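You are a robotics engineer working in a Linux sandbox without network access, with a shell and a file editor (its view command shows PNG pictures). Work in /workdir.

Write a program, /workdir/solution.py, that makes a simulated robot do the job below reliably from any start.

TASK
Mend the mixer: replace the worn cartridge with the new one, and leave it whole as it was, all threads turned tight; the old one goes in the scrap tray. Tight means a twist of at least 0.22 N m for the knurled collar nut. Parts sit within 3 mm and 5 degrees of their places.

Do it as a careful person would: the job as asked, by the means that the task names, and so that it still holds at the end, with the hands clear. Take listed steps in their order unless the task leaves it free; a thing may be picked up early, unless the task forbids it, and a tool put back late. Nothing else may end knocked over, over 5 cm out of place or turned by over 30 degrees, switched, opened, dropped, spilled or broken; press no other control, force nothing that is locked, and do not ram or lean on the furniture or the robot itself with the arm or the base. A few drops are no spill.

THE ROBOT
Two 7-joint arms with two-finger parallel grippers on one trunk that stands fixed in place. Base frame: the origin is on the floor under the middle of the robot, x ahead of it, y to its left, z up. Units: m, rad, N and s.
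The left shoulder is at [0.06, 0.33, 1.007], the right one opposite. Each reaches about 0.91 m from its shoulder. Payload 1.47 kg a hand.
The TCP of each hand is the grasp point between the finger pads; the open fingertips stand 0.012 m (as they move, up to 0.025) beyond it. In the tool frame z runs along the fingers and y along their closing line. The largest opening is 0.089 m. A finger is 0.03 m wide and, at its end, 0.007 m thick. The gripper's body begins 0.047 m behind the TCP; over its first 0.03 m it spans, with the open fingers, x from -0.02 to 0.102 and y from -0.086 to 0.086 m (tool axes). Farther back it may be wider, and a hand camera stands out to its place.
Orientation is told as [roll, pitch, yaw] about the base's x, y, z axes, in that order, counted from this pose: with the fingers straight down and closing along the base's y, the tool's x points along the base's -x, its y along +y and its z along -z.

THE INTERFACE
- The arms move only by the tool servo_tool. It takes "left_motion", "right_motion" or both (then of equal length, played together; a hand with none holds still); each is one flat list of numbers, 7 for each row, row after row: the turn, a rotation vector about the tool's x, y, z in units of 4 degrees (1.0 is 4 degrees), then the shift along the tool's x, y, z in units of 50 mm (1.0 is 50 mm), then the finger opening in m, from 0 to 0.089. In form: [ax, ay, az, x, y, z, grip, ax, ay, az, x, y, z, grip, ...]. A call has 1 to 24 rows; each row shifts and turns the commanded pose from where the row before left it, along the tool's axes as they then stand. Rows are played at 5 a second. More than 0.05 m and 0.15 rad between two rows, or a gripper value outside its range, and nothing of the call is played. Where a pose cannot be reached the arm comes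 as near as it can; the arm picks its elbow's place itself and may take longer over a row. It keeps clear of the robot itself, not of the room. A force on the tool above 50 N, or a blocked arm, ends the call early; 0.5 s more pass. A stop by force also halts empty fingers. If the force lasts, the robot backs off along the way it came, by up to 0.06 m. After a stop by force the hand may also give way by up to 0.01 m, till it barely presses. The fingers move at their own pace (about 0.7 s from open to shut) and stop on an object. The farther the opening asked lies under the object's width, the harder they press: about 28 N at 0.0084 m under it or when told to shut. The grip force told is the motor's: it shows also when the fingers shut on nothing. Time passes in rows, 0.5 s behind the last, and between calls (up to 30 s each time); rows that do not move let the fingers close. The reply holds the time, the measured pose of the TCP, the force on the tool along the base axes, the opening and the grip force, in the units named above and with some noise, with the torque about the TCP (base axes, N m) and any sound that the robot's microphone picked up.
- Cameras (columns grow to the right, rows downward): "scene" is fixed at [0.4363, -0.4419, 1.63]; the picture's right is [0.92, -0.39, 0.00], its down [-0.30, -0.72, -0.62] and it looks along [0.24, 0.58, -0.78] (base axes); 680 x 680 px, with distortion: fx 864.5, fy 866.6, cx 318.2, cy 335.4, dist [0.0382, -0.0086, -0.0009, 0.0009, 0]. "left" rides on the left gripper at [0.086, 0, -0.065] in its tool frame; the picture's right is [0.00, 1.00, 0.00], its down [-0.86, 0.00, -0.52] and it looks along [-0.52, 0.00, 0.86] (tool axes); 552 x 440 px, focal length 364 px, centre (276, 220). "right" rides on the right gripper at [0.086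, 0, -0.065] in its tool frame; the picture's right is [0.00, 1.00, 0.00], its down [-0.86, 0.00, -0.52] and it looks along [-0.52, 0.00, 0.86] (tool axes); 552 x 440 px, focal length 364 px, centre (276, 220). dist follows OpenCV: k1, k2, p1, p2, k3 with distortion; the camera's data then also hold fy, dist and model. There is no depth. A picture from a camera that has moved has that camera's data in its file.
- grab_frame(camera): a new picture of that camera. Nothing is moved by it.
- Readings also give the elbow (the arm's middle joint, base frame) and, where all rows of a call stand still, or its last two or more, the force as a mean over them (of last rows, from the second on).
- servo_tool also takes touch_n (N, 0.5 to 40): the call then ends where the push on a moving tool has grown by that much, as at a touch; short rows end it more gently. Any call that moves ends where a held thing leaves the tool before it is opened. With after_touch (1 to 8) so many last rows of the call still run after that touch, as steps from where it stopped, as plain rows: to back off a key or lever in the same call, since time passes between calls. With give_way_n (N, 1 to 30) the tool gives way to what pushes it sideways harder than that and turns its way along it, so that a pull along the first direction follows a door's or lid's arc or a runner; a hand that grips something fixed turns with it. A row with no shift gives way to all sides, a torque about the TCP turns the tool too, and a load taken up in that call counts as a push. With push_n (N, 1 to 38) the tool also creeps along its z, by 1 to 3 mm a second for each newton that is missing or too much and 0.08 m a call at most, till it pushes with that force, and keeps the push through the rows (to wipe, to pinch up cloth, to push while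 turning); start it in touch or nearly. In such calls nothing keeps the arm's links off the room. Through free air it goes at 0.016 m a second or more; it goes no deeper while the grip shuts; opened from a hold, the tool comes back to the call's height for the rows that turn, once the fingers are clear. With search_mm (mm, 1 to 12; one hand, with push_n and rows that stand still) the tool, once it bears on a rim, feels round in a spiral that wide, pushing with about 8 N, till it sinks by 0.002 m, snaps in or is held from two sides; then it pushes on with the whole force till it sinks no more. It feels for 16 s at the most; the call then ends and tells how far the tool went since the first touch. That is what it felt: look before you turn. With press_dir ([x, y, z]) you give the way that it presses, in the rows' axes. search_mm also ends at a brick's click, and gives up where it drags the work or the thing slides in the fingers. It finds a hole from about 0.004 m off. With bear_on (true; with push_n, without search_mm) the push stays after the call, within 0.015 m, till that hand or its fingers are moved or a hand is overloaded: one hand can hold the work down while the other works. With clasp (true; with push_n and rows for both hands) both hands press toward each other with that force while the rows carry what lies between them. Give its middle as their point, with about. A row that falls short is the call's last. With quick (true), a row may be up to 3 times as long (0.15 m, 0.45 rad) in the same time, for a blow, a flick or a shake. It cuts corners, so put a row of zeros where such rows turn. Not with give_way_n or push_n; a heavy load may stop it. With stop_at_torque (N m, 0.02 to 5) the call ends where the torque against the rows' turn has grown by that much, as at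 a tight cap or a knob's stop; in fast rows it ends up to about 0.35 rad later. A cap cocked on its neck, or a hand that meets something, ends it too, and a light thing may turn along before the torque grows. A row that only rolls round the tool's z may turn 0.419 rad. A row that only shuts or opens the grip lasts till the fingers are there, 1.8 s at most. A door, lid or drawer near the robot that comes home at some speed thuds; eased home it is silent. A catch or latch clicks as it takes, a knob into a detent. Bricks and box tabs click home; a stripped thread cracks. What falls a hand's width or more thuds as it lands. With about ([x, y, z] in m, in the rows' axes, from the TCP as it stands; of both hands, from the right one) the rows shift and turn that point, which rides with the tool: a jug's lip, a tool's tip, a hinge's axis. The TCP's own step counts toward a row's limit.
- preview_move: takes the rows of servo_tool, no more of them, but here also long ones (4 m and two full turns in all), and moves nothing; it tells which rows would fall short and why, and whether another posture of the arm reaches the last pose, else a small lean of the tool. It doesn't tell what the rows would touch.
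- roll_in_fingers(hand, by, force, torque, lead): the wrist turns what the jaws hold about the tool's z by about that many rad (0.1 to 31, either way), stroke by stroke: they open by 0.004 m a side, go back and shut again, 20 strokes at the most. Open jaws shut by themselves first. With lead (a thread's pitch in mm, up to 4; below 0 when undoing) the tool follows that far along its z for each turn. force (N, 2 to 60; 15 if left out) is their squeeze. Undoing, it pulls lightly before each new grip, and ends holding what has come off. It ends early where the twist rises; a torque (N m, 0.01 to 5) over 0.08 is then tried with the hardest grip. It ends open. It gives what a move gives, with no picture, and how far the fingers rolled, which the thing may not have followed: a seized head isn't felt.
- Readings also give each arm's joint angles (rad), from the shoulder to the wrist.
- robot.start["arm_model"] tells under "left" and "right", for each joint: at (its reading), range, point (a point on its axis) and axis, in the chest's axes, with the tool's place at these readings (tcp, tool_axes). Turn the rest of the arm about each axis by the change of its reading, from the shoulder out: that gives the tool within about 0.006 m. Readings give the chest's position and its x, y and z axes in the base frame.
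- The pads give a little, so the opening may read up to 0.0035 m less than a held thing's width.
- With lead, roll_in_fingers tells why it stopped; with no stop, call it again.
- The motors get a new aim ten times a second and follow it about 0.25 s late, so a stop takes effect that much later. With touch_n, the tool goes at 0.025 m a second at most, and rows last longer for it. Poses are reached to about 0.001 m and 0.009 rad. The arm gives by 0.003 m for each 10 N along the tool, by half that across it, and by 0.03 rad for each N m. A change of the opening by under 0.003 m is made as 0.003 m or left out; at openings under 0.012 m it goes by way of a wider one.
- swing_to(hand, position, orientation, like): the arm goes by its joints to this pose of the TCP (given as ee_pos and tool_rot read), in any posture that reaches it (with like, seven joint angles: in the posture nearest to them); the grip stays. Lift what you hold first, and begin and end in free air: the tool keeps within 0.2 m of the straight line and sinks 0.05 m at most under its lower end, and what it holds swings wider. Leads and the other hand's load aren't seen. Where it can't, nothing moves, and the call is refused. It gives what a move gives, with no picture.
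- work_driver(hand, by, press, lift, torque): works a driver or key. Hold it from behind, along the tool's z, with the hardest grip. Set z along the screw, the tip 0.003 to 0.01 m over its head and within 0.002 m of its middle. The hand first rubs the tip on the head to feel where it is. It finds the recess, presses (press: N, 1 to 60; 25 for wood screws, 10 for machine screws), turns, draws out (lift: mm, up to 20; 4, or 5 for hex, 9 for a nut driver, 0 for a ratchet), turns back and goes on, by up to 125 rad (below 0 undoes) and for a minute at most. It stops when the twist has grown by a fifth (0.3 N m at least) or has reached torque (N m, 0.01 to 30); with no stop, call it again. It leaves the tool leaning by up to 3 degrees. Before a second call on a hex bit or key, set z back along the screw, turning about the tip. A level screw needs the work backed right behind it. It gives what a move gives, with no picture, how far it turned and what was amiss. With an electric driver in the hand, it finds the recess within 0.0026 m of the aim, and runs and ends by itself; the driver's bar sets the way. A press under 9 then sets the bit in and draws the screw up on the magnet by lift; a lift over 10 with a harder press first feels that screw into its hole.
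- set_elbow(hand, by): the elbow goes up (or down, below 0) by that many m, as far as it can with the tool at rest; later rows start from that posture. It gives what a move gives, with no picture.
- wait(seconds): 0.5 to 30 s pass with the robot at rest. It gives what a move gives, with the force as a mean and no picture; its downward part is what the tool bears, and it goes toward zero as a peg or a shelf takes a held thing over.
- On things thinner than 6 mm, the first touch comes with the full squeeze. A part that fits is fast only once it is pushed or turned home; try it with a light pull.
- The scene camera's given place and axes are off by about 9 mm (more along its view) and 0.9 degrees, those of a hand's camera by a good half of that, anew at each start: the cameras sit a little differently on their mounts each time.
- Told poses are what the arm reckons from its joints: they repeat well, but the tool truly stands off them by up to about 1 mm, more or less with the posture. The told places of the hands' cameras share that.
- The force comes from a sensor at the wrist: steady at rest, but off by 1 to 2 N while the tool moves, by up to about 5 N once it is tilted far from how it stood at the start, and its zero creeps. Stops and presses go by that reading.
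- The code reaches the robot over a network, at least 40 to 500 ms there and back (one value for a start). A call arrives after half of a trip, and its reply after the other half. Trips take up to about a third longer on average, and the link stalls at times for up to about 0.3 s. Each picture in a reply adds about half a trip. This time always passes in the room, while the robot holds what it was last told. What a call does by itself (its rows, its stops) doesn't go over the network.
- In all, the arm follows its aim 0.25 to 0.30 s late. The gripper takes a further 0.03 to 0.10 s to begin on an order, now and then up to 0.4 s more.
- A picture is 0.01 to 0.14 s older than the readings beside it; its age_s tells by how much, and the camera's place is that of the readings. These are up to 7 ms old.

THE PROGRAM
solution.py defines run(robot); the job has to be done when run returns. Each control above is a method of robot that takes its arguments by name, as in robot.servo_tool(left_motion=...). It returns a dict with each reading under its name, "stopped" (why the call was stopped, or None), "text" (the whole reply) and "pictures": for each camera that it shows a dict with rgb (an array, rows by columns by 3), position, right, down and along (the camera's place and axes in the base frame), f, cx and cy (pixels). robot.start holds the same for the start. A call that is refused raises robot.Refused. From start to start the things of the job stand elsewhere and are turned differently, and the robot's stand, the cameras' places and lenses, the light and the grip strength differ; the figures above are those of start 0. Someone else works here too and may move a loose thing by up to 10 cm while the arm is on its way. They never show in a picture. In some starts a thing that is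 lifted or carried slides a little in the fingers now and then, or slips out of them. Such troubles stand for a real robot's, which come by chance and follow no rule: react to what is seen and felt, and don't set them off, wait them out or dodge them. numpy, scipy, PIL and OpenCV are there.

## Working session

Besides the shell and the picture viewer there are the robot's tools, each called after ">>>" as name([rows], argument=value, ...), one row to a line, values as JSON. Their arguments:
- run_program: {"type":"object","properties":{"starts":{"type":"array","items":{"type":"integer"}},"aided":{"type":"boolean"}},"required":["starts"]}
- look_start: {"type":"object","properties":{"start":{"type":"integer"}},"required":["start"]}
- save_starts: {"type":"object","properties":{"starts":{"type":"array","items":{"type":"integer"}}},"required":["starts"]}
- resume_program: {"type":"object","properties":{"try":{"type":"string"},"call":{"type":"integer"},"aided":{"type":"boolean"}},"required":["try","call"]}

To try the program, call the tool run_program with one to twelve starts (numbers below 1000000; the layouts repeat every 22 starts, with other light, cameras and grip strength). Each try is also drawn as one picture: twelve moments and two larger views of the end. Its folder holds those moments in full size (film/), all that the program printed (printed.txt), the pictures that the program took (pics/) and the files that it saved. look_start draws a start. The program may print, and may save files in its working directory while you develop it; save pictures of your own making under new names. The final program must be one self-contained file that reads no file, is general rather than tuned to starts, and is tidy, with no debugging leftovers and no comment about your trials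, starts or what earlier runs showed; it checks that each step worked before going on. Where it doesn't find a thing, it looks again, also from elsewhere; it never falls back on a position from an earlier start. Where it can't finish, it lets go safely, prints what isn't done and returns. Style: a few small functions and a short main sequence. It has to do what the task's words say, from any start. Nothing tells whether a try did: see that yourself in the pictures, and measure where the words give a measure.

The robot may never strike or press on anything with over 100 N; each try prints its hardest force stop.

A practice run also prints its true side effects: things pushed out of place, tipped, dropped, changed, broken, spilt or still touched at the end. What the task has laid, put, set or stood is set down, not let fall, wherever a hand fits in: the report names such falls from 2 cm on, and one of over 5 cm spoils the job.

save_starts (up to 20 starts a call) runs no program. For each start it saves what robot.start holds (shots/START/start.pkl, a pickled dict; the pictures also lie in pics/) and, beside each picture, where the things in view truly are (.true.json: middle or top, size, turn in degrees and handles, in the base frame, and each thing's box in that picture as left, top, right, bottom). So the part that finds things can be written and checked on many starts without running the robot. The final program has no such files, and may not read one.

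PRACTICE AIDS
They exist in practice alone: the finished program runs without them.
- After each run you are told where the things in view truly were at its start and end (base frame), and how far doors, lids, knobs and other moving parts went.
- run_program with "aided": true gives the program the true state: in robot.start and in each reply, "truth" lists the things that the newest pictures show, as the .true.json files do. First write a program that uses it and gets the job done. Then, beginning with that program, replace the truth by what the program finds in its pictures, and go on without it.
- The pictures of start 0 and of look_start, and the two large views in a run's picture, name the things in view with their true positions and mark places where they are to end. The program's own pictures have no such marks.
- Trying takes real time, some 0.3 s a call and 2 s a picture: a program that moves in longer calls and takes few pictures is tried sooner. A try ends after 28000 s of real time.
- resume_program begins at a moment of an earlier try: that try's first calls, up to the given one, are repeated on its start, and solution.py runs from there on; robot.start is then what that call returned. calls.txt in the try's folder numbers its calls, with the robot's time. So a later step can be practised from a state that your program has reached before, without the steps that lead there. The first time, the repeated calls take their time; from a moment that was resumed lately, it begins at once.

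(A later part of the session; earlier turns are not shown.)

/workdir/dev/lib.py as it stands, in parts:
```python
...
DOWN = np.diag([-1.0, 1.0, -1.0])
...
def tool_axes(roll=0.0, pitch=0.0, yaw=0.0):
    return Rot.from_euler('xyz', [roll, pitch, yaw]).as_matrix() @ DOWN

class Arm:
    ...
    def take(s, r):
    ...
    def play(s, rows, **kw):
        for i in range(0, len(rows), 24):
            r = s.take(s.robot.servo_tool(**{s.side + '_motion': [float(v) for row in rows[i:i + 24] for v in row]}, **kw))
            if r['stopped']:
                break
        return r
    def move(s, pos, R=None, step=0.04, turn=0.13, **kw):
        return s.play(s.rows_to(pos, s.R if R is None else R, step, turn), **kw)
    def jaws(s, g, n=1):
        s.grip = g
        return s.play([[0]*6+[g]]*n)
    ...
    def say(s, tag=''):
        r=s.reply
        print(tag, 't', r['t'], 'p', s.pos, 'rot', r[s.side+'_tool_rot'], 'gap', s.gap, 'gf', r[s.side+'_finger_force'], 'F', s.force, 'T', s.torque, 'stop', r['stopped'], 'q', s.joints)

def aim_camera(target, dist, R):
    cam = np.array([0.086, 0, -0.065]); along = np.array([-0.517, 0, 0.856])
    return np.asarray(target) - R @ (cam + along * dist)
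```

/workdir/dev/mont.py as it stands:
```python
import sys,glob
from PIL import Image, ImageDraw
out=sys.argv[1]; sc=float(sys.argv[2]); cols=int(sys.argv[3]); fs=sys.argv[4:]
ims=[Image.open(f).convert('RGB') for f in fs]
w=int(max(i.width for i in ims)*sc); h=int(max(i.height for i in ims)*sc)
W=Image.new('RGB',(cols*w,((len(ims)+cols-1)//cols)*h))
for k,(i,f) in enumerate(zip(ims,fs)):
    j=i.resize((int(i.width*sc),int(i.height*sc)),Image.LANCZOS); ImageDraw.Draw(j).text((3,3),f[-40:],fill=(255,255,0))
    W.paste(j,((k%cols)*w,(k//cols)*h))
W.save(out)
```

```bash
cd /workdir; grep -v "leaflet\|scrap\|board\|^left_\|^right_\|mixer tap" runs/004_start0/printed.txt | cut -c1-220; python3 dev/mont.py /tmp/m.png 1.2 3 $(ls runs/004_start0/pics/*.png | tail -n +4)
```

```text
 t 5.0 p [0.6795 0.1186 1.0026] rot [0.0, -0.002, -0.002] gap 0.0888 gf 0.2 F [-0.1 -0.1  0. ] T [ 0.02 -0.03  0.  ] stop None q [ 0.668  0.805 -0.71   0.904  0.489  1.567 -3.012]
 t 6.9 p [0.6803 0.1205 0.9989] rot [0.0, -0.002, 0.0] gap 0.0888 gf 0.1 F [-0.4 -0.3  0.1] T [ 0.04 -0.06  0.01] stop None q [ 0.67   0.805 -0.71   0.918  0.489  1.557 -3.018]
 t 8.8 p [0.6798 0.1194 0.922 ] rot [0.0, 0.0, -0.002] gap 0.0699 gf 0.0 F [-0.1 -0.2 -0.1] T [ 0.03 -0.02  0.  ] stop None q [ 0.73   0.799 -0.679  1.159  0.482  1.335 -3.047]
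 t 9.9 p [0.6801 0.1202 0.9222] rot [0.0, -0.002, -0.002] gap 0.0699 gf 0.0 F [ 0.  -0.1  0. ] T [ 0.02 -0.01  0.  ] stop None q [ 0.728  0.799 -0.679  1.161  0.482  1.333 -3.049]
    {'name': 'new cartridge', 'centre': [0.575, 0.206, 0.777], 'size': [0.035, 0.035, 0.074], 'yaw': -23.0, 'tilt': 0, 'foot_top_z': [0.74, 0.814]}
    {'name': 'knurled collar nut', 'centre': [0.68, 0.12, 0.884], 'size': [0.051, 0.051, 0.024], 'yaw': -90.0, 'tilt': 0, 'foot_top_z': [0.872, 0.896]}
    {'name': 'tap lever', 'centre': [0.644, 0.12, 0.921], 'size': [0.048, 0.12, 0.044], 'yaw': -90.0, 'tilt': 0, 'foot_top_z': [0.899, 0.943]}
shut t 12.7 p [0.6802 0.1204 0.9218] rot [0.0, -0.002, 0.004] gap 0.0481 gf 27.8 F [0.3 0.2 0. ] T [ 0.01 -0.02  0.  ] stop None q [ 0.728  0.799 -0.679  1.161  0.482  1.333 -3.044]
    {'name': 'new cartridge', 'centre': [0.575, 0.206, 0.777], 'size': [0.035, 0.035, 0.074], 'yaw': -23.0, 'tilt': 0, 'foot_top_z': [0.74, 0.814]}
    {'name': 'knurled collar nut', 'centre': [0.68, 0.12, 0.884], 'size': [0.051, 0.051, 0.024], 'yaw': -90.0, 'tilt': 0, 'foot_top_z': [0.872, 0.896]}
    {'name': 'tap lever', 'centre': [0.644, 0.121, 0.92], 'size': [0.048, 0.12, 0.044], 'yaw': -90.0, 'tilt': 0, 'foot_top_z': [0.898, 0.942]}
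pull t 14.8 p [0.6798 0.1202 0.9234] rot [0.0, -0.002, 0.004] gap 0.0481 gf 28.1 F [-0.1 -0.2 -0.6] T [ 0.02 -0.02  0.  ] stop None q [ 0.728  0.798 -0.679  1.159  0.48   1.337 -3.044]
pull t 16.4 p [0.68   0.1204 0.9257] rot [0.0, -0.002, 0.004] gap 0.0481 gf 27.9 F [-0.2 -0.3 -1.2] T [ 0.04 -0.04  0.01] stop None q [ 0.726  0.796 -0.677  1.154  0.478  1.342 -3.042]
pull t 17.9 p [0.6801 0.12   0.9272] rot [0.0, -0.002, 0.004] gap 0.0481 gf 28.1 F [-0.2 -0.2 -1. ] T [ 0.05 -0.04  0.01] stop None q [ 0.724  0.796 -0.677  1.15   0.476  1.346 -3.04 ]
pull t 19.5 p [0.6803 0.1201 0.9298] rot [0.0, -0.002, 0.004] gap 0.0481 gf 27.7 F [-0.2 -0.2 -0.9] T [ 0.03 -0.06  0.01] stop None q [ 0.723  0.794 -0.677  1.143  0.475  1.353 -3.039]
pull t 21.1 p [0.6801 0.1201 0.9311] rot [0.0, -0.002, 0.004] gap 0.0481 gf 27.9 F [-0.3 -0.2 -1.1] T [ 0.03 -0.07  0.01] stop None q [ 0.721  0.794 -0.677  1.14   0.475  1.356 -3.039]
pull t 22.7 p [0.6801 0.1201 0.9338] rot [0.0, -0.002, 0.004] gap 0.0481 gf 28.4 F [ 0.  -0.5 -1.2] T [ 0.02 -0.03  0.01] stop None q [ 0.719  0.792 -0.675  1.134  0.473  1.361 -3.037]
pull t 24.2 p [0.6804 0.1205 0.9355] rot [0.0, -0.002, 0.004] gap 0.0481 gf 28.1 F [ 0.  -0.2 -1.1] T [ 0.03 -0.02  0.  ] stop None q [ 0.717  0.792 -0.675  1.129  0.471  1.367 -3.037]
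pull t 25.8 p [0.6804 0.1206 0.9376] rot [0.0, -0.002, 0.004] gap 0.0481 gf 28.0 F [-0.2 -0.2 -1.1] T [ 0.03 -0.04  0.01] stop None q [ 0.716  0.791 -0.675  1.124  0.469  1.372 -3.035]
pull t 27.4 p [0.6802 0.1205 0.9396] rot [0.0, -0.002, 0.004] gap 0.0481 gf 27.8 F [-0.2 -0.2 -1. ] T [ 0.03 -0.05  0.01] stop None q [ 0.714  0.791 -0.674  1.119  0.469  1.375 -3.033]
pull t 28.9 p [0.6803 0.1205 0.9415] rot [0.0, -0.002, 0.004] gap 0.0481 gf 28.0 F [-0.2 -0.1 -1. ] T [ 0.02 -0.03  0.  ] stop None q [ 0.712  0.789 -0.674  1.115  0.468  1.381 -3.033]
pull t 30.5 p [0.6802 0.1204 0.9436] rot [0.0, -0.002, 0.004] gap 0.0481 gf 27.5 F [-0.2 -0.1 -1.1] T [ 0.02 -0.05  0.  ] stop None q [ 0.712  0.787 -0.674  1.11   0.466  1.386 -3.032]
pull t 32.0 p [0.6803 0.1201 0.9459] rot [0.0, -0.002, 0.004] gap 0.0481 gf 28.0 F [-0.2 -0.1 -1.2] T [ 0.02 -0.03  0.01] stop None q [ 0.709  0.787 -0.674  1.103  0.464  1.393 -3.03 ]
 t 34.0 p [0.6801 0.1205 0.9902] rot [0.0, -0.002, 0.004] gap 0.0481 gf 28.1 F [ 0.   0.1 -1.2] T [-0.02 -0.01  0.  ] stop None q [ 0.681  0.796 -0.705  0.958  0.482  1.525 -3.016]
    {'name': 'new cartridge', 'centre': [0.575, 0.206, 0.777], 'size': [0.035, 0.035, 0.074], 'yaw': -23.0, 'tilt': 0, 'foot_top_z': [0.74, 0.814]}
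    {'name': 'knurled collar nut', 'centre': [0.68, 0.12, 0.884], 'size': [0.051, 0.051, 0.024], 'yaw': -90.0, 'tilt': 0, 'foot_top_z': [0.872, 0.896]}
    {'name': 'tap lever', 'centre': [0.644, 0.121, 0.989], 'size': [0.048, 0.12, 0.044], 'yaw': -90.0, 'tilt': 0, 'foot_top_z': [0.967, 1.011]}
    {'name': 'new cartridge', 'centre': [0.575, 0.206, 0.777], 'size': [0.035, 0.035, 0.074], 'yaw': -23.0, 'tilt': 0, 'foot_top_z': [0.74, 0.814]}
    {'name': 'knurled collar nut', 'centre': [0.68, 0.12, 0.884], 'size': [0.051, 0.051, 0.024], 'yaw': -90.0, 'tilt': 0, 'foot_top_z': [0.872, 0.896]}
    {'name': 'tap lever', 'centre': [0.644, 0.121, 0.989], 'size': [0.048, 0.12, 0.044], 'yaw': -90.0, 'tilt': 0, 'foot_top_z': [0.967, 1.011]}
    {'name': 'worn cartridge', 'centre': [0.68, 0.12, 0.889], 'size': [0.035, 0.035, 0.074], 'yaw': -90.0, 'tilt': 0, 'foot_top_z': [0.852, 0.926]}
 t 37.7 p [0.5813 0.2198 0.9903] rot [0.0, 0.005, -0.003] gap 0.0481 gf 27.5 F [-0.2 -0.2 -1.1] T [ 0.02 -0.03  0.  ] stop None q [ 0.817  0.251 -0.686  1.723  0.168  1.232 -3.056]
 t 39.7 p [0.5806 0.2691 0.8011] rot [-0.002, -0.001, -0.005] gap 0.0481 gf 27.9 F [ 0.1 -0.2 -0.7] T [0.03 0.01 0.  ] stop None q [ 0.183  0.408 -0.072  2.018  0.044  0.716 -3.061]
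 t 43.0 p [0.5794 0.27   0.7633] rot [0.0, -0.002, 0.002] gap 0.0481 gf 27.6 F [ 0.1 -0.4  0. ] T [ 0.02 -0.04 -0.01] stop stopped in row 12 (left hand): the force on the tool changed by as much as was asked; the command
 t 45.1 p [0.5783 0.2705 0.7631] rot [0.001, -0.002, 0.002] gap 0.0704 gf 0.1 F [0. 0. 0.] T [0.01 0.   0.  ] stop None q [ 0.049  0.483  0.066  2.035 -0.054  0.625 -2.986]
 t 47.2 p [0.58   0.2709 0.9894] rot [0.001, -0.002, 0.003] gap 0.0704 gf 0.0 F [-0.2 -0.1 -0.3] T [ 0.04 -0.03  0.  ] stop None q [ 0.012  0.164  0.11   1.777 -0.021  1.199 -3.011]
    {'name': 'new cartridge', 'centre': [0.572, 0.198, 0.776], 'size': [0.035, 0.035, 0.074], 'yaw': -26.0, 'tilt': 15, 'foot_top_z': [0.736, 0.816]}
    {'name': 'knurled collar nut', 'centre': [0.68, 0.12, 0.884], 'size': [0.051, 0.051, 0.024], 'yaw': -90.0, 'tilt': 0, 'foot_top_z': [0.872, 0.896]}
    {'name': 'tap lever', 'centre': [0.543, 0.271, 0.762], 'size': [0.048, 0.12, 0.044], 'yaw': -90.0, 'tilt': 0, 'foot_top_z': [0.74, 0.784]}
    {'name': 'worn cartridge', 'centre': [0.68, 0.12, 0.889], 'size': [0.035, 0.035, 0.074], 'yaw': -90.0, 'tilt': 0, 'foot_top_z': [0.852, 0.926]}
 t 50.6 p [0.6801 0.1194 0.9606] rot [0.0, 0.002, 0.0] gap 0.0704 gf 0.1 F [ 0.  -0.3  0. ] T [0.05 0.   0.01] stop None q [ 0.225  0.703  0.175  1.068 -0.115  1.381 -2.759]
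    {'name': 'new cartridge', 'centre': [0.572, 0.198, 0.776], 'size': [0.035, 0.035, 0.074], 'yaw': -26.0, 'tilt': 15, 'foot_top_z': [0.736, 0.816]}
    {'name': 'knurled collar nut', 'centre': [0.68, 0.12, 0.884], 'size': [0.051, 0.051, 0.024], 'yaw': -90.0, 'tilt': 0, 'foot_top_z': [0.872, 0.896]}
    {'name': 'tap lever', 'centre': [0.543, 0.271, 0.762], 'size': [0.048, 0.12, 0.044], 'yaw': -90.0, 'tilt': 0, 'foot_top_z': [0.74, 0.784]}
    {'name': 'worn cartridge', 'centre': [0.68, 0.12, 0.889], 'size': [0.035, 0.035, 0.074], 'yaw': -90.0, 'tilt': 0, 'foot_top_z': [0.852, 0.926]}
 t 53.6 p [0.6366 0.1399 0.9651] rot [-0.005, -0.598, -0.401] gap 0.0704 gf 0.0 F [ 0.5  0.  -0.9] T [ 0.   -0.02  0.  ] stop None q [-0.506  0.215  0.824  2.124 -0.257  0.283 -3.061]
    {'name': 'new cartridge', 'centre': [0.572, 0.198, 0.776], 'size': [0.035, 0.035, 0.074], 'yaw': -26.0, 'tilt': 15, 'foot_top_z': [0.736, 0.816]}
    {'name': 'knurled collar nut', 'centre': [0.68, 0.12, 0.884], 'size': [0.051, 0.051, 0.024], 'yaw': -90.0, 'tilt': 0, 'foot_top_z': [0.872, 0.896]}
    {'name': 'tap lever', 'centre': [0.543, 0.271, 0.762], 'size': [0.048, 0.12, 0.044], 'yaw': -90.0, 'tilt': 0, 'foot_top_z': [0.74, 0.784]}
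    {'name': 'worn cartridge', 'centre': [0.68, 0.12, 0.889], 'size': [0.035, 0.035, 0.074], 'yaw': -90.0, 'tilt': 0, 'foot_top_z': [0.852, 0.926]}
 t 56.5 p [0.6793 0.119  0.9603] rot [0.002, 0.0, 0.003] gap 0.0704 gf 0.1 F [-0.2 -0.2 -0.3] T [ 0.03 -0.04  0.01] stop None q [ 0.003  0.761  0.579  1.065 -0.393  1.417 -2.627]
 t 60.2 p [0.6796 0.1197 0.8862] rot [-0.005, 0.004, 0.005] gap 0.0704 gf 0.0 F [-0.3 -0.1 -0.1] T [ 0.02 -0.05 -0.01] stop None q [-0.031  0.796  0.567  1.23  -0.412  1.23  -2.604]
    {'name': 'new cartridge', 'centre': [0.572, 0.198, 0.776], 'size': [0.035, 0.035, 0.074], 'yaw': -26.0, 'tilt': 15, 'foot_top_z': [0.736, 0.816]}
    {'name': 'knurled collar nut', 'centre': [0.68, 0.12, 0.884], 'size': [0.051, 0.051, 0.024], 'yaw': -90.0, 'tilt': 0, 'foot_top_z': [0.872, 0.896]}
    {'name': 'tap lever', 'centre': [0.543, 0.271, 0.762], 'size': [0.048, 0.12, 0.044], 'yaw': -90.0, 'tilt': 0, 'foot_top_z': [0.74, 0.784]}
    {'name': 'worn cartridge', 'centre': [0.68, 0.12, 0.889], 'size': [0.035, 0.035, 0.074], 'yaw': -90.0, 'tilt': 0, 'foot_top_z': [0.852, 0.926]}
t: 97.2
chest position: [0.0001, 0.0001, 1.0069]
chest axes: [[1.0, 0.0, 0.0], [0.0, 1.0, 0.0], [0.0, 0.0, 1.0]]
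fingers rolled: -6.283
strokes: 4
 t 97.2 p [0.6799 0.1198 0.8871] rot [0.023, 0.004, 0.01] gap 0.0757 gf 0.1 F [-0.3  0.   0.1] T [ 0.02 -0.04  0.  ] stop None q [-0.01   0.803  0.557  1.206 -0.431  1.257 -2.587]
    {'name': 'new cartridge', 'centre': [0.572, 0.198, 0.776], 'size': [0.035, 0.035, 0.074], 'yaw': -26.0, 'tilt': 15, 'foot_top_z': [0.736, 0.816]}
    {'name': 'knurled collar nut', 'centre': [0.68, 0.12, 0.885], 'size': [0.051, 0.051, 0.024], 'yaw': -86.0, 'tilt': 0, 'foot_top_z': [0.873, 0.897]}
    {'name': 'tap lever', 'centre': [0.543, 0.271, 0.762], 'size': [0.048, 0.12, 0.044], 'yaw': -90.0, 'tilt': 0, 'foot_top_z': [0.74, 0.784]}
    {'name': 'worn cartridge', 'centre': [0.68, 0.12, 0.889], 'size': [0.035, 0.035, 0.074], 'yaw': -90.0, 'tilt': 0, 'foot_top_z': [0.852, 0.926]}
```

View /tmp/m.png

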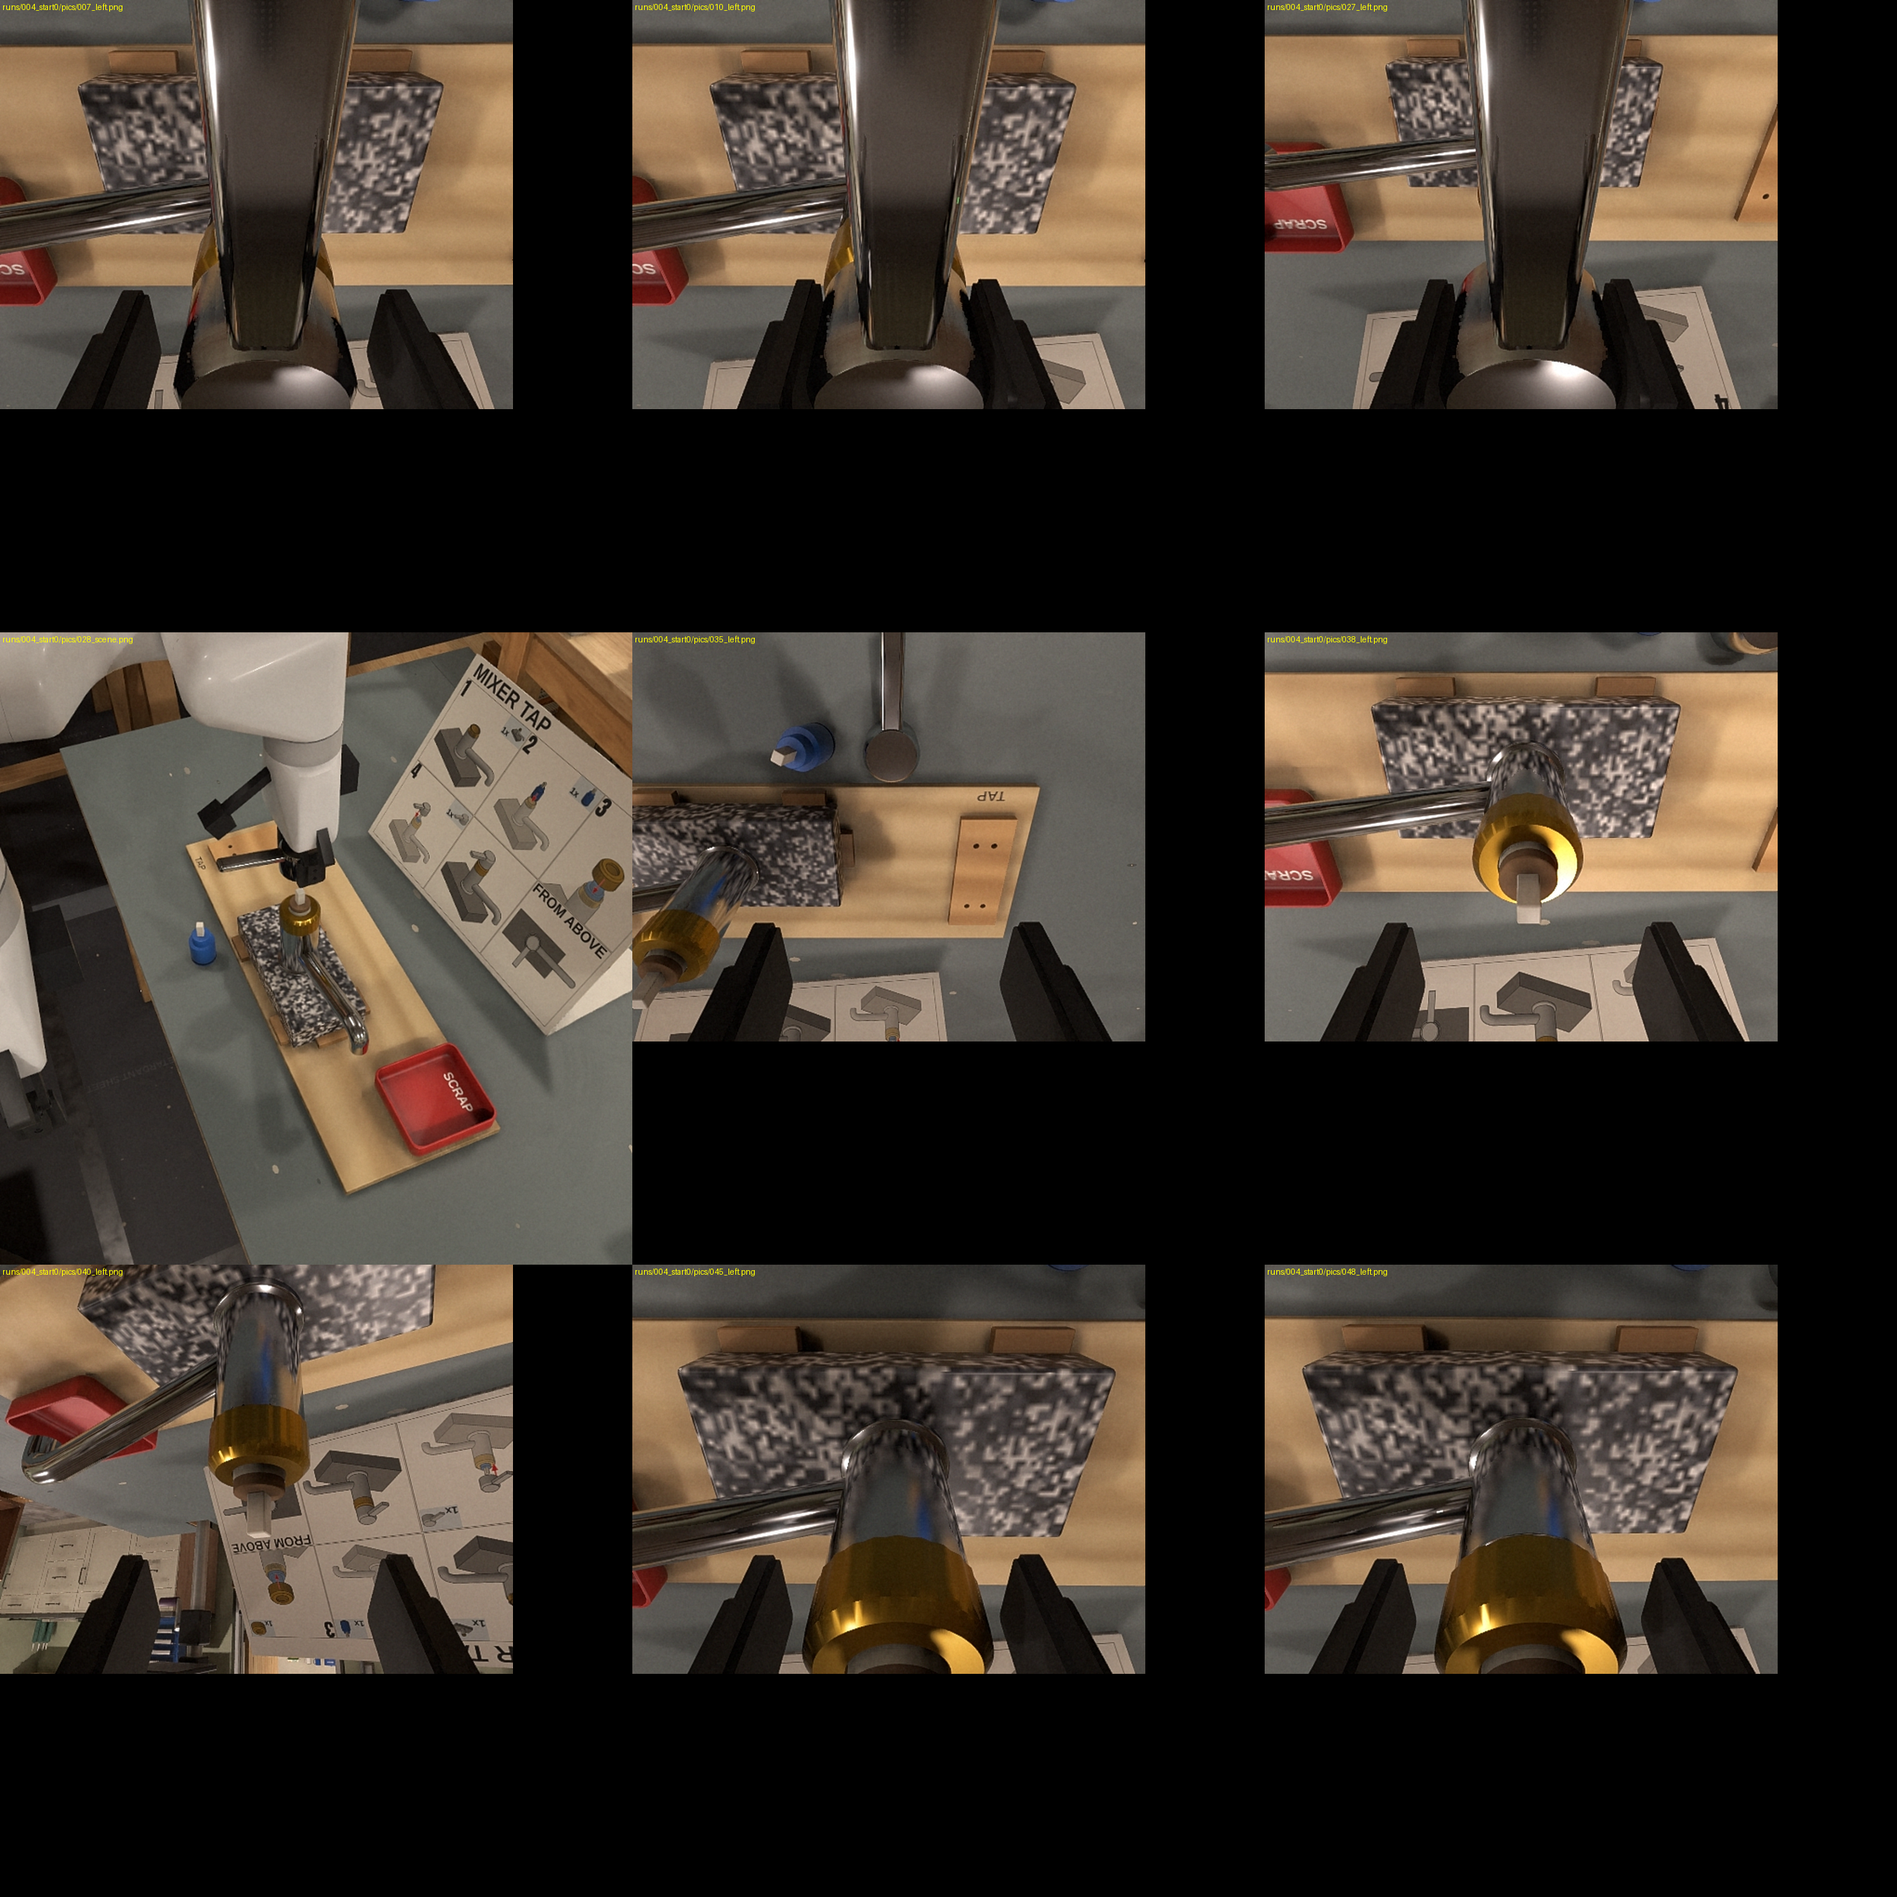

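```bash
cd /workdir && cat > dev/e3.py <<'E'
def truth(robot, cam='left', names=('nut','cartridge','lever')):
    r = robot.grab_frame(camera=cam)
    for t in r['truth']:
        if any(n in t['name'] for n in names): print('   ', t['name'], t['centre'], t['yaw'], t['tilt'], t['foot_top_z'])
    return {t['name']: t for t in r['truth']}
def extra(r):
    print('   ', {k:v for k,v in r.items() if not k.startswith(('left_','right_','chest','truth','text','pict'))})
def run(robot):
    L = Arm(robot, 'left')
    ax = np.array([0.68,0.12])
    def at(z, dx=0, dy=0): return np.array([ax[0]+dx, ax[1]+dy, z])
    for i in range(8):
        r = L.take(robot.roll_in_fingers(hand='left', by=-6.28, force=30, lead=-1.5)); extra(r); L.say(); truth(robot)
        if L.gap<0.055: break
    print(r['text'])
    L.grip=0
    L.move(at(0.99), tool_axes(), step=0.01); L.say(); truth(robot)
    L.move(at(0.99,-0.1,-0.12), tool_axes()); L.say()
    L.move(at(0.80,-0.11,-0.12), tool_axes()); L.say()
    L.move(at(0.745,-0.11,-0.12), tool_axes(), step=0.004, touch_n=3); L.say()
    L.jaws(0.07); L.say()
    L.move(at(0.83,-0.11,-0.12), tool_axes()); L.say(); truth(robot)
    L.move(at(0.99,-0.11,-0.12), tool_axes()); L.say()
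    L.move(at(0.96), tool_axes()); L.say(); truth(robot)
    R=tool_axes(0,-0.6,-0.2); L.move(aim_camera(at(0.9),0.15,R),R); L.say(); truth(robot)
    L.move(at(0.96), tool_axes()); L.say()
E
cat dev/lib.py dev/e3.py > solution.py
```

```text
(no output)
```

>>> resume_program(try="004_start0", call=39, aided=true)

```text
start 0: the program ran to its end; ended at 465 s after 30 calls; force stops 0; side effects: none; picture: runs/005_start0/film.png
truly, at the start (base frame, m): new cartridge middle [0.575, 0.206, 0.777], turned -23.0 degrees; knurled collar nut middle [0.68, 0.12, 0.884], turned -90.0 degrees; tap lever middle [0.644, 0.12, 0.921], turned -90.0 degrees; scrap tray inside top [0.755, -0.112, 0.756], turned -90.0 degrees
truly, at the end (base frame, m): new cartridge middle [0.572, 0.198, 0.776], turned -26.0 degrees; knurled collar nut middle [0.571, 0.001, 0.752], turned 22.0 degrees; tap lever middle [0.543, 0.271, 0.762], turned -90.0 degrees; worn cartridge middle [0.679, 0.12, 0.889], turned -89.0 degrees; scrap tray inside top [0.756, -0.112, 0.756], turned -90.0 degrees; mixer tap middle [0.68, 0.076, 0.819], turned -89.0 degrees; tap kit board middle [0.715, 0.12, 0.751], turned -90.0 degrees; scrap tray middle [0.756, -0.112, 0.766], turned -90.0 degrees; tap leaflet middle [1.009, 0.139, 0.873], turned -83.0 degrees
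2, 0.926]
 t 444.2 p [0.6271 0.0578 0.9897] rot [0.0, -0.002, -0.005] gap 0.0508 gf 26.3 F [-0.3 -0.2 -0.4] T [ 0.03 -0.03  0.01] stop None q [ 1.079  1.347 -1.943  1.107  1.529  1.998  3.06 ]
 t 447.1 p [5.717e-01 2.000e-04 8.065e-01] rot [0.0, -0.004, -0.003] gap 0.0508 gf 26.1 F [ 0.   0.1 -0.5] T [0.   0.   0.02] stop None q [ 1.436  1.595 -1.714  1.515  1.604  1.709  3.063]
 t 450.4 p [0.5707 0.0009 0.7695] rot [0.0, 0.0, -0.003] gap 0.0508 gf 26.5 F [-0.2  0.2  0.3] T [ 0.   -0.02  0.01] stop stopped in row 12 (left hand): the force on the tool changed by as much as was asked; the commanded pose now lies on the row's line, as far along as the tool got q [ 1.449  1.592 -1.614  1.529  1.593  1.614  3.06 ]
 t 452.6 p [0.571  0.002  0.7693] rot [-0.002, 0.002, -0.004] gap 0.0699 gf 0.1 F [-0.2  0.   0.3] T [ 0.02 -0.02  0.01] stop None q [ 1.447  1.562 -1.587  1.527  1.564  1.588  3.058]
 t 454.4 p [5.704e-01 5.000e-04 7.835e-01] rot [0.0, 0.0, -0.004] gap 0.0699 gf 0.1 F [0.  0.1 0.2] T [-0.01  0.01  0.01] stop None q [ 1.449  1.566 -1.625  1.525  1.567  1.625  3.061]
    new cartridge [0.572, 0.198, 0.776] -26.0 15 [0.736, 0.816]
    knurled collar nut [0.571, 0.001, 0.752] 22.0 0 [0.74, 0.764]
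    tap lever [0.543, 0.271, 0.762] -90.0 0 [0.74, 0.784]
 t 456.4 p [0.5703 0.0009 0.8174] rot [0.0, 0.0, -0.004] gap 0.0699 gf 0.1 F [-0.2  0.1  0.1] T [0.   0.   0.02] stop None q [ 1.436  1.578 -1.724  1.515  1.587  1.723  3.061]
 t 459.3 p [0.68   0.1197 0.9595] rot [-0.002, 0.0, -0.004] gap 0.0699 gf 0.0 F [ 0.  -0.1  0.1] T [0.01 0.02 0.02] stop None q [ 0.902  1.314 -1.785  0.995  1.466  1.887  3.002]
    new cartridge [0.572, 0.198, 0.776] -26.0 15 [0.736, 0.816]
    knurled collar nut [0.571, 0.001, 0.752] 22.0 0 [0.74, 0.764]
    tap lever [0.543, 0.271, 0.762] -90.0 0 [0.74, 0.784]
    worn cartridge [0.679, 0.12, 0.889] -89.0 0 [0.852, 0.926]
 t 461.9 p [0.6519 0.1253 0.9578] rot [0.002, -0.601, -0.193] gap 0.0699 gf 0.0 F [ 0.2  0.1 -0.3] T [-0.01  0.01  0.01] stop None q [ 1.501  1.571 -1.876  1.946  1.813  1.368  2.503]
    new cartridge [0.572, 0.198, 0.776] -26.0 15 [0.736, 0.816]
    knurled collar nut [0.571, 0.001, 0.752] 22.0 0 [0.74, 0.764]
    tap lever [0.543, 0.271, 0.762] -90.0 0 [0.74, 0.784]
    worn cartridge [0.679, 0.12, 0.889] -89.0 0 [0.852, 0.926]
 t 464.6 p [0.6799 0.1208 0.9593] rot [0.002, 0.002, -0.003] gap 0.0699 gf 0.0 F [-0.1  0.2  0.1] T [-0.02 -0.01  0.03] stop None q [ 0.901  1.309 -1.773  0.99   1.452  1.883  3.002]
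```

```bash
cd /workdir; grep -v "^left_\|^right_\|new cart\|lever" runs/005_start0/printed.txt | cut -c1-260 | head -70; cat runs/005_start0/calls.txt | tail -32; python3 dev/mont.py /tmp/m.png 1.2 3 $(ls runs/005_start0/pics/*.png | tail -n 6)
```

```text
    {'stopped': None, 't': 123.5, 'fingers rolled': -6.283, 'strokes': 3}
 t 123.5 p [0.6797 0.1194 0.8892] rot [-0.023, -0.007, -3.133] gap 0.0743 gf 0.1 F [-0.1  0.1  0. ] T [-0.01 -0.02  0.01] stop None q [ 0.323  0.733  0.017  1.211 -0.033  1.213  0.356]
    knurled collar nut [0.68, 0.12, 0.887] -84.0 0 [0.875, 0.899]
    worn cartridge [0.68, 0.12, 0.889] -90.0 0 [0.852, 0.926]
    {'stopped': None, 't': 162.9, 'fingers rolled': -6.283, 'strokes': 4}
 t 162.9 p [0.6793 0.1195 0.8901] rot [-0.014, -0.009, -3.122] gap 0.0752 gf 0.1 F [-0.3  0.1  0.2] T [ 0.   -0.04  0.01] stop None q [ 0.309  0.73   0.035  1.215 -0.037  1.211  0.367]
    knurled collar nut [0.68, 0.12, 0.888] -80.0 0 [0.876, 0.9]
    worn cartridge [0.68, 0.12, 0.889] -90.0 0 [0.852, 0.926]
    {'stopped': None, 't': 202.5, 'fingers rolled': -6.283, 'strokes': 4}
 t 202.5 p [0.6786 0.1196 0.8921] rot [-0.01, -0.014, -3.124] gap 0.0741 gf 0.0 F [-0.3  0.1  0.2] T [ 0.   -0.04  0.01] stop None q [ 0.3    0.728  0.045  1.211 -0.037  1.22   0.365]
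    knurled collar nut [0.68, 0.12, 0.89] -79.0 0 [0.878, 0.902]
    worn cartridge [0.68, 0.12, 0.889] -90.0 0 [0.852, 0.926]
    {'stopped': None, 't': 249.2, 'fingers rolled': -6.283, 'strokes': 5}
 t 249.2 p [0.679  0.12   0.8942] rot [0.002, -0.021, 2.101] gap 0.0736 gf 0.1 F [-0.2  0.1  0.3] T [-0.01 -0.03  0.01] stop None q [ 0.185  0.74   0.23   1.203 -0.178  1.236 -0.621]
    knurled collar nut [0.68, 0.12, 0.891] -107.0 0 [0.879, 0.903]
    worn cartridge [0.68, 0.12, 0.889] -90.0 0 [0.852, 0.926]
    {'stopped': None, 't': 294.6, 'fingers rolled': -6.283, 'strokes': 6}
 t 294.6 p [0.6787 0.1178 0.8963] rot [-0.012, 0.002, -2.117] gap 0.0752 gf 0.0 F [-0.1  0.1  0.2] T [-0.02 -0.02  0.01] stop None q [ 0.414  0.724 -0.129  1.21   0.086  1.223  1.312]
    knurled collar nut [0.68, 0.12, 0.891] -22.0 0 [0.879, 0.903]
    worn cartridge [0.68, 0.12, 0.889] -90.0 0 [0.852, 0.926]
    {'stopped': None, 't': 337.7, 'fingers rolled': -6.283, 'strokes': 4}
 t 337.7 p [0.6814 0.1222 0.8983] rot [-0.007, 0.0, -2.133] gap 0.0741 gf 0.1 F [-0.2 -0.1  0. ] T [ 0.03 -0.03  0.  ] stop None q [ 0.403  0.723 -0.124  1.208  0.086  1.222  1.288]
    knurled collar nut [0.68, 0.12, 0.891] -20.0 0 [0.879, 0.903]
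    worn cartridge [0.681, 0.12, 0.889] -90.0 0 [0.852, 0.926]
    {'stopped': None, 't': 392.9, 'fingers rolled': -6.283, 'strokes': 7}
 t 392.9 p [0.679  0.1189 0.8999] rot [-0.005, 0.0, -2.164] gap 0.0743 gf 0.0 F [-0.2  0.   0.1] T [ 0.01 -0.02  0.02] stop None q [ 0.403  0.716 -0.115  1.215  0.079  1.22   1.265]
    knurled collar nut [0.68, 0.12, 0.891] -90.0 0 [0.879, 0.903]
    worn cartridge [0.68, 0.12, 0.889] -89.0 0 [0.852, 0.926]
    {'stopped': None, 't': 436.2, 'fingers rolled': -6.283, 'strokes': 4}
 t 436.2 p [0.6802 0.1208 0.903 ] rot [-0.005, -0.004, -2.198] gap 0.0747 gf 0.0 F [-0.1 -0.2  0.2] T [ 0.03 -0.01  0.01] stop None q [ 0.394  0.716 -0.108  1.204  0.079  1.23   1.229]
    knurled collar nut [0.68, 0.12, 0.891] -88.0 0 [0.879, 0.903]
    worn cartridge [0.68, 0.12, 0.889] -89.0 0 [0.852, 0.926]
t: 436.2
chest position: [0.0001, 0.0001, 1.0069]
chest axes: [[1.0, 0.0, 0.0], [0.0, 1.0, 0.0], [0.0, 0.0, 1.0]]
fingers rolled: -6.283
strokes: 4
 t 442.0 p [0.6797 0.1207 0.9895] rot [0.0, 0.003, -0.002] gap 0.0508 gf 25.9 F [-0.2 -0.1 -0.5] T [ 0.02 -0.02  0.01] stop None q [ 0.859  1.154 -1.569  0.897  1.236  1.829  3.06 ]
    knurled collar nut [0.679, 0.121, 0.972] 22.0 1 [0.96, 0.985]
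    worn cartridge [0.679, 0.12, 0.889] -89.0 0 [0.852, 0.926]
 t 444.2 p [0.6271 0.0578 0.9897] rot [0.0, -0.002, -0.005] gap 0.0508 gf 26.3 F [-0.3 -0.2 -0.4] T [ 0.03 -0.03  0.01] stop None q [ 1.079  1.347 -1.943  1.107  1.529  1.998  3.06 ]
 t 447.1 p [5.717e-01 2.000e-04 8.065e-01] rot [0.0, -0.004, -0.003] gap 0.0508 gf 26.1 F [ 0.   0.1 -0.5] T [0.   0.   0.02] stop None q [ 1.436  1.595 -1.714  1.515  1.604  1.709  3.063]
 t 450.4 p [0.5707 0.0009 0.7695] rot [0.0, 0.0, -0.003] gap 0.0508 gf 26.5 F [-0.2  0.2  0.3] T [ 0.   -0.02  0.01] stop stopped in row 12 (left hand): the force on the tool changed by as much as was asked; the commanded pose now lies on the row's line, as fa
 t 452.6 p [0.571  0.002  0.7693] rot [-0.002, 0.002, -0.004] gap 0.0699 gf 0.1 F [-0.2  0.   0.3] T [ 0.02 -0.02  0.01] stop None q [ 1.447  1.562 -1.587  1.527  1.564  1.588  3.058]
 t 454.4 p [5.704e-01 5.000e-04 7.835e-01] rot [0.0, 0.0, -0.004] gap 0.0699 gf 0.1 F [0.  0.1 0.2] T [-0.01  0.01  0.01] stop None q [ 1.449  1.566 -1.625  1.525  1.567  1.625  3.061]
    knurled collar nut [0.571, 0.001, 0.752] 22.0 0 [0.74, 0.764]
 t 456.4 p [0.5703 0.0009 0.8174] rot [0.0, 0.0, -0.004] gap 0.0699 gf 0.1 F [-0.2  0.1  0.1] T [0.   0.   0.02] stop None q [ 1.436  1.578 -1.724  1.515  1.587  1.723  3.061]
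 t 459.3 p [0.68   0.1197 0.9595] rot [-0.002, 0.0, -0.004] gap 0.0699 gf 0.0 F [ 0.  -0.1  0.1] T [0.01 0.02 0.02] stop None q [ 0.902  1.314 -1.785  0.995  1.466  1.887  3.002]
    knurled collar nut [0.571, 0.001, 0.752] 22.0 0 [0.74, 0.764]
    worn cartridge [0.679, 0.12, 0.889] -89.0 0 [0.852, 0.926]
 t 461.9 p [0.6519 0.1253 0.9578] rot [0.002, -0.601, -0.193] gap 0.0699 gf 0.0 F [ 0.2  0.1 -0.3] T [-0.01  0.01  0.01] stop None q [ 1.501  1.571 -1.876  1.946  1.813  1.368  2.503]
    knurled collar nut [0.571, 0.001, 0.752] 22.0 0 [0.74, 0.764]
    worn cartridge [0.679, 0.12, 0.889] -89.0 0 [0.852, 0.926]
 t 464.6 p [0.6799 0.1208 0.9593] rot [0.002, 0.002, -0.003] gap 0.0699 gf 0.0 F [-0.1  0.2  0.1] T [-0.02 -0.01  0.03] stop None q [ 0.901  1.309 -1.773  0.99   1.452  1.883  3.002]
38 97.2 s roll_in_fingers
39 97.7 s grab_frame
40 123.5 s roll_in_fingers
41 123.9 s grab_frame
42 162.9 s roll_in_fingers
43 163.3 s grab_frame
44 202.5 s roll_in_fingers
45 202.9 s grab_frame
46 249.2 s roll_in_fingers
47 249.6 s grab_frame
48 294.6 s roll_in_fingers
49 295.0 s grab_frame
50 337.7 s roll_in_fingers
51 338.1 s grab_frame
52 392.9 s roll_in_fingers
53 393.4 s grab_frame
54 436.2 s roll_in_fingers
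55 436.6 s grab_frame
56 442.0 s servo_tool
57 442.4 s grab_frame
58 444.2 s servo_tool
59 447.1 s servo_tool
60 450.4 s servo_tool
61 452.6 s servo_tool
62 454.4 s servo_tool
63 454.8 s grab_frame
64 456.4 s servo_tool
65 459.3 s servo_tool
66 459.8 s grab_frame
67 461.9 s servo_tool
68 462.3 s grab_frame
69 464.6 s servo_tool
```

View /tmp/m.png

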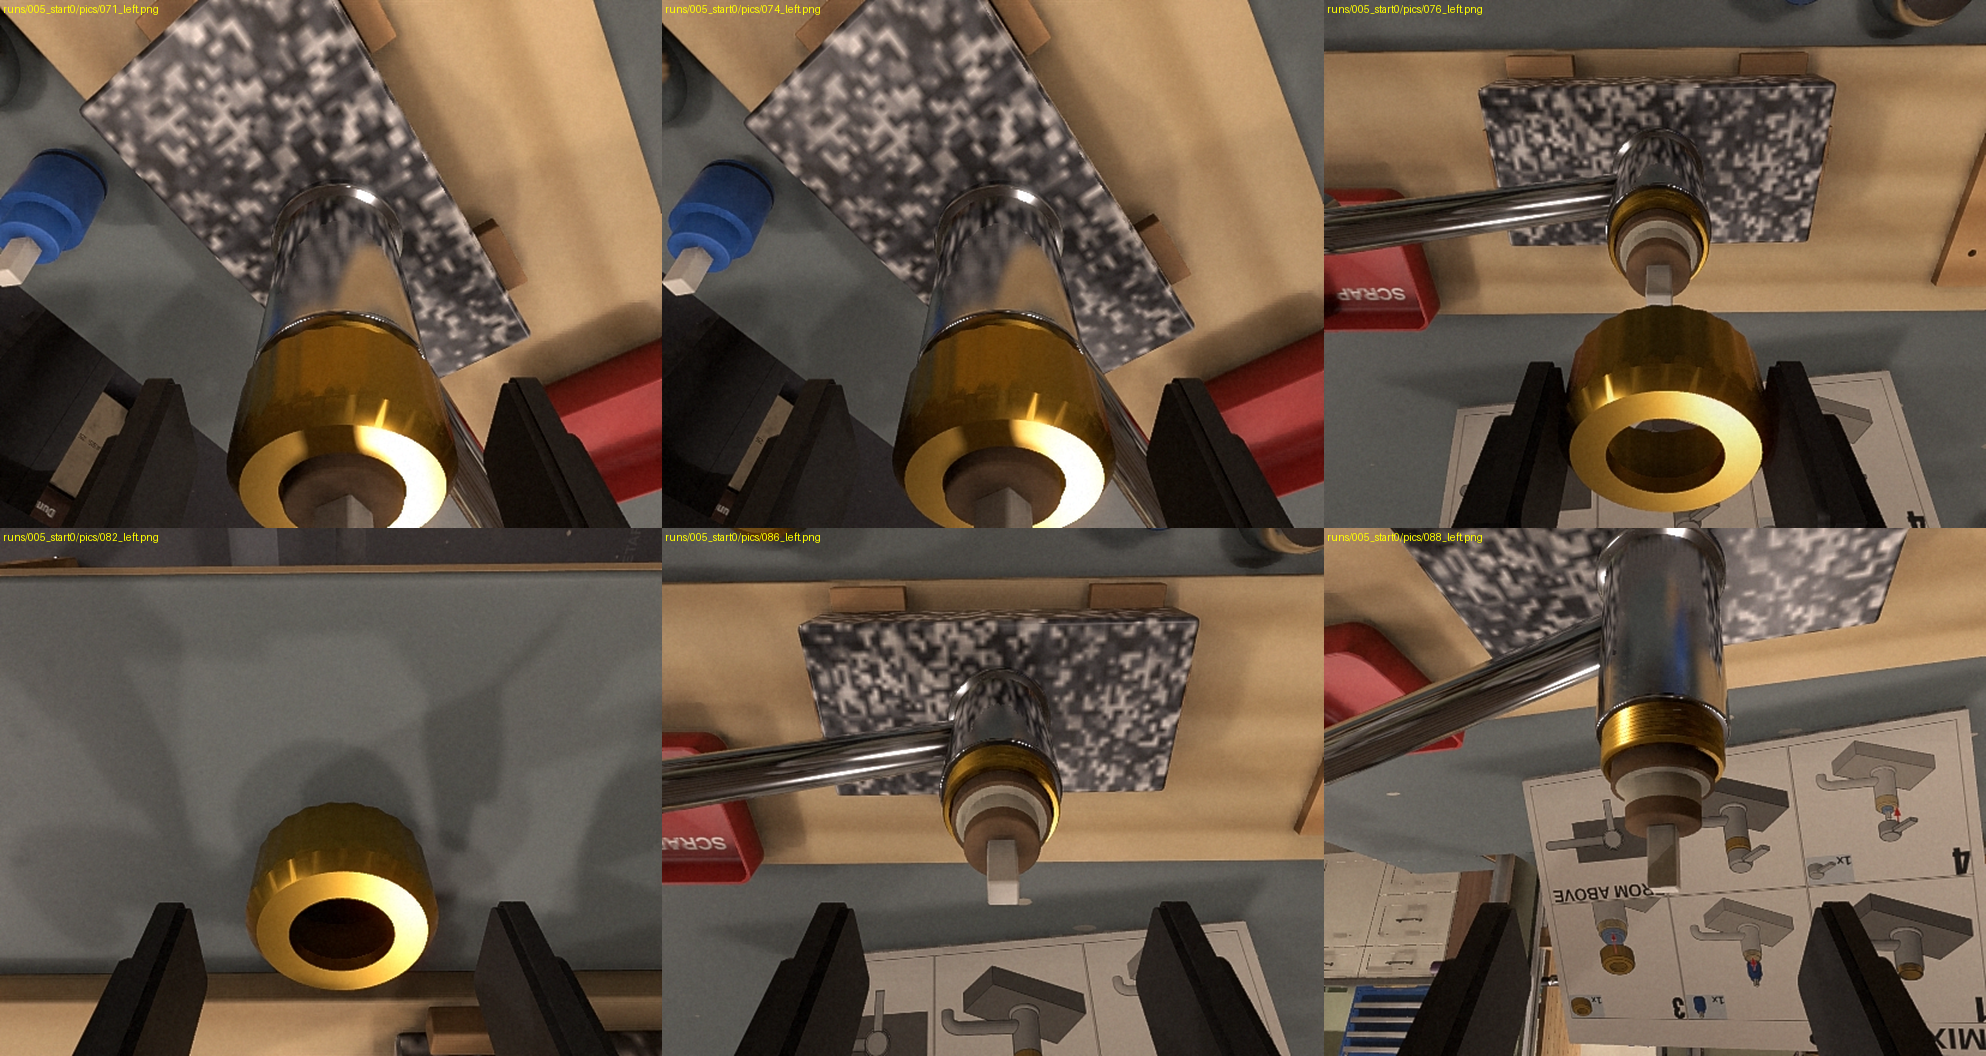

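```bash
cd /workdir && cat >> dev/lib.py <<'E'

def forward(model, q):
    """Tool pose, elbow and Jacobian of an arm at the joint angles q (chest frame)."""
    R, t, axes, points = np.eye(3), np.zeros(3), [], []
    for a, p, d in zip(np.array(model['axis']), np.array(model['point']), np.asarray(q) - model['at']):
        a = a / np.linalg.norm(a)
        axes.append(R @ a); points.append(R @ p + t)
        Q = Rot.from_rotvec(a * d).as_matrix()
        R, t = R @ Q, R @ (p - Q @ p) + t
    tcp = R @ model['tcp'] + t
    J = np.array([[*np.cross(a, tcp - p), *a] for a, p in zip(axes, points)]).T
    return tcp, R @ np.array(model['tool_axes']).T, J

def inverse(model, chest, pos, R, like):
    q = np.array(like, float); lo, hi = np.array(model['range']).T
    for _ in range(150):
        p, Q, J = forward(model, q)
        e = np.r_[pos - chest - p, Rot.from_matrix(R @ Q.T).as_rotvec()]
        P = J.T @ np.linalg.inv(J @ J.T + 1e-4 * np.eye(6))
        dq = P @ e + 0.1 * (np.eye(7) - np.linalg.pinv(J) @ J) @ (np.array([0.2,0.2,1,0.2,1,0.2,0.05])*(like - q))
        q = np.clip(q + dq / max(1, np.abs(dq).max() / 0.2), lo + 0.05, hi - 0.05)
    return q, np.linalg.norm(e[:3]) + 0.1 * np.linalg.norm(e[3:])

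def swing(arm, pos, rpy, like=None):
    robot = arm.robot
    m = MODEL[arm.side]
    R = tool_axes(*rpy)
    if like is None:
        yaw = rpy[2]
        like = np.array([0.2, 0.5, 0, 1.4, 0, 1.2, yaw - 2.9])
    q, e = inverse(m, np.array([0, 0, 1.007]), np.asarray(pos, float), R, np.array(like, float))
    print('ik', q.round(2), round(e, 4))
    e3 = Rot.from_matrix(R @ DOWN).as_euler('xyz')
    return arm.take(robot.swing_to(hand=arm.side, position=[float(v) for v in pos], orientation=[float(v) for v in e3], like=[float(v) for v in q]))

def truth(robot, cam='left', names=('nut','cartridge','lever')):
    r = robot.grab_frame(camera=cam)
    for t in r['truth']:
        if any(n in t['name'] for n in names): print('   ', t['name'], t['centre'], t['yaw'], t['tilt'], t['foot_top_z'])
    return {t['name']: t for t in r['truth']}
def extra(r):
    print('   ', {k:v for k,v in r.items() if not k.startswith(('left_','right_','chest','truth','text','pict'))})
E
python3 - <<'E'
import pickle
d=pickle.load(open('/workdir/shots/0/start.pkl','rb'))
open('/workdir/dev/lib.py','a').write('\nMODEL = '+repr(d['arm_model'])+'\n')
E
cat > dev/e4.py <<'E'
def run(robot):
    print(list(robot.start.keys()))
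    L = Arm(robot, 'left'); Rr = Arm(robot,'right')
    ax = np.array([0.6793,0.12])
    def at(z, dx=0, dy=0): return np.array([ax[0]+dx, ax[1]+dy, z])
    L.move(at(1.0,-0.12,0.1)); L.say()
    swing(L, [0.56,0.42,0.95], (0,0,np.pi)); L.say()
    R=tool_axes(0,0,np.pi)
    for g in [0.089,0.07,0.05,0.035,0.024,0.009,0.0]:
        L.move([0.56,0.45,0.775],R); L.jaws(g)
        L.move([0.56,0.45,0.745],R,step=0.0015,touch_n=2); L.say('touch %.3f'%g)
    L.move([0.56,0.45,0.98],R); L.jaws(0.04)
    L.move(at(0.98),R); L.say(); L.move(at(0.932),R,step=0.02); L.move(at(0.932),R); L.say(); truth(robot)
    L.jaws(0); L.say('shut'); truth(robot)
    for i in range(5):
        L.play([[0,0,0,0,0,-0.002/0.05,0],[0]*7,[0]*7]); L.say('pull')
    L.move(at(0.995),R,step=0.005); L.say(); truth(robot)
    L.move([0.55,0.12,1.02],R); L.move([0.50,0.10,1.05],tool_axes(0,-0.8,np.pi).T@np.eye(3) if 0 else R); L.say()
    truth(robot,'right'); truth(robot,'scene')
E
cat dev/lib.py dev/e4.py > solution.py
```

```text
(no output)
```

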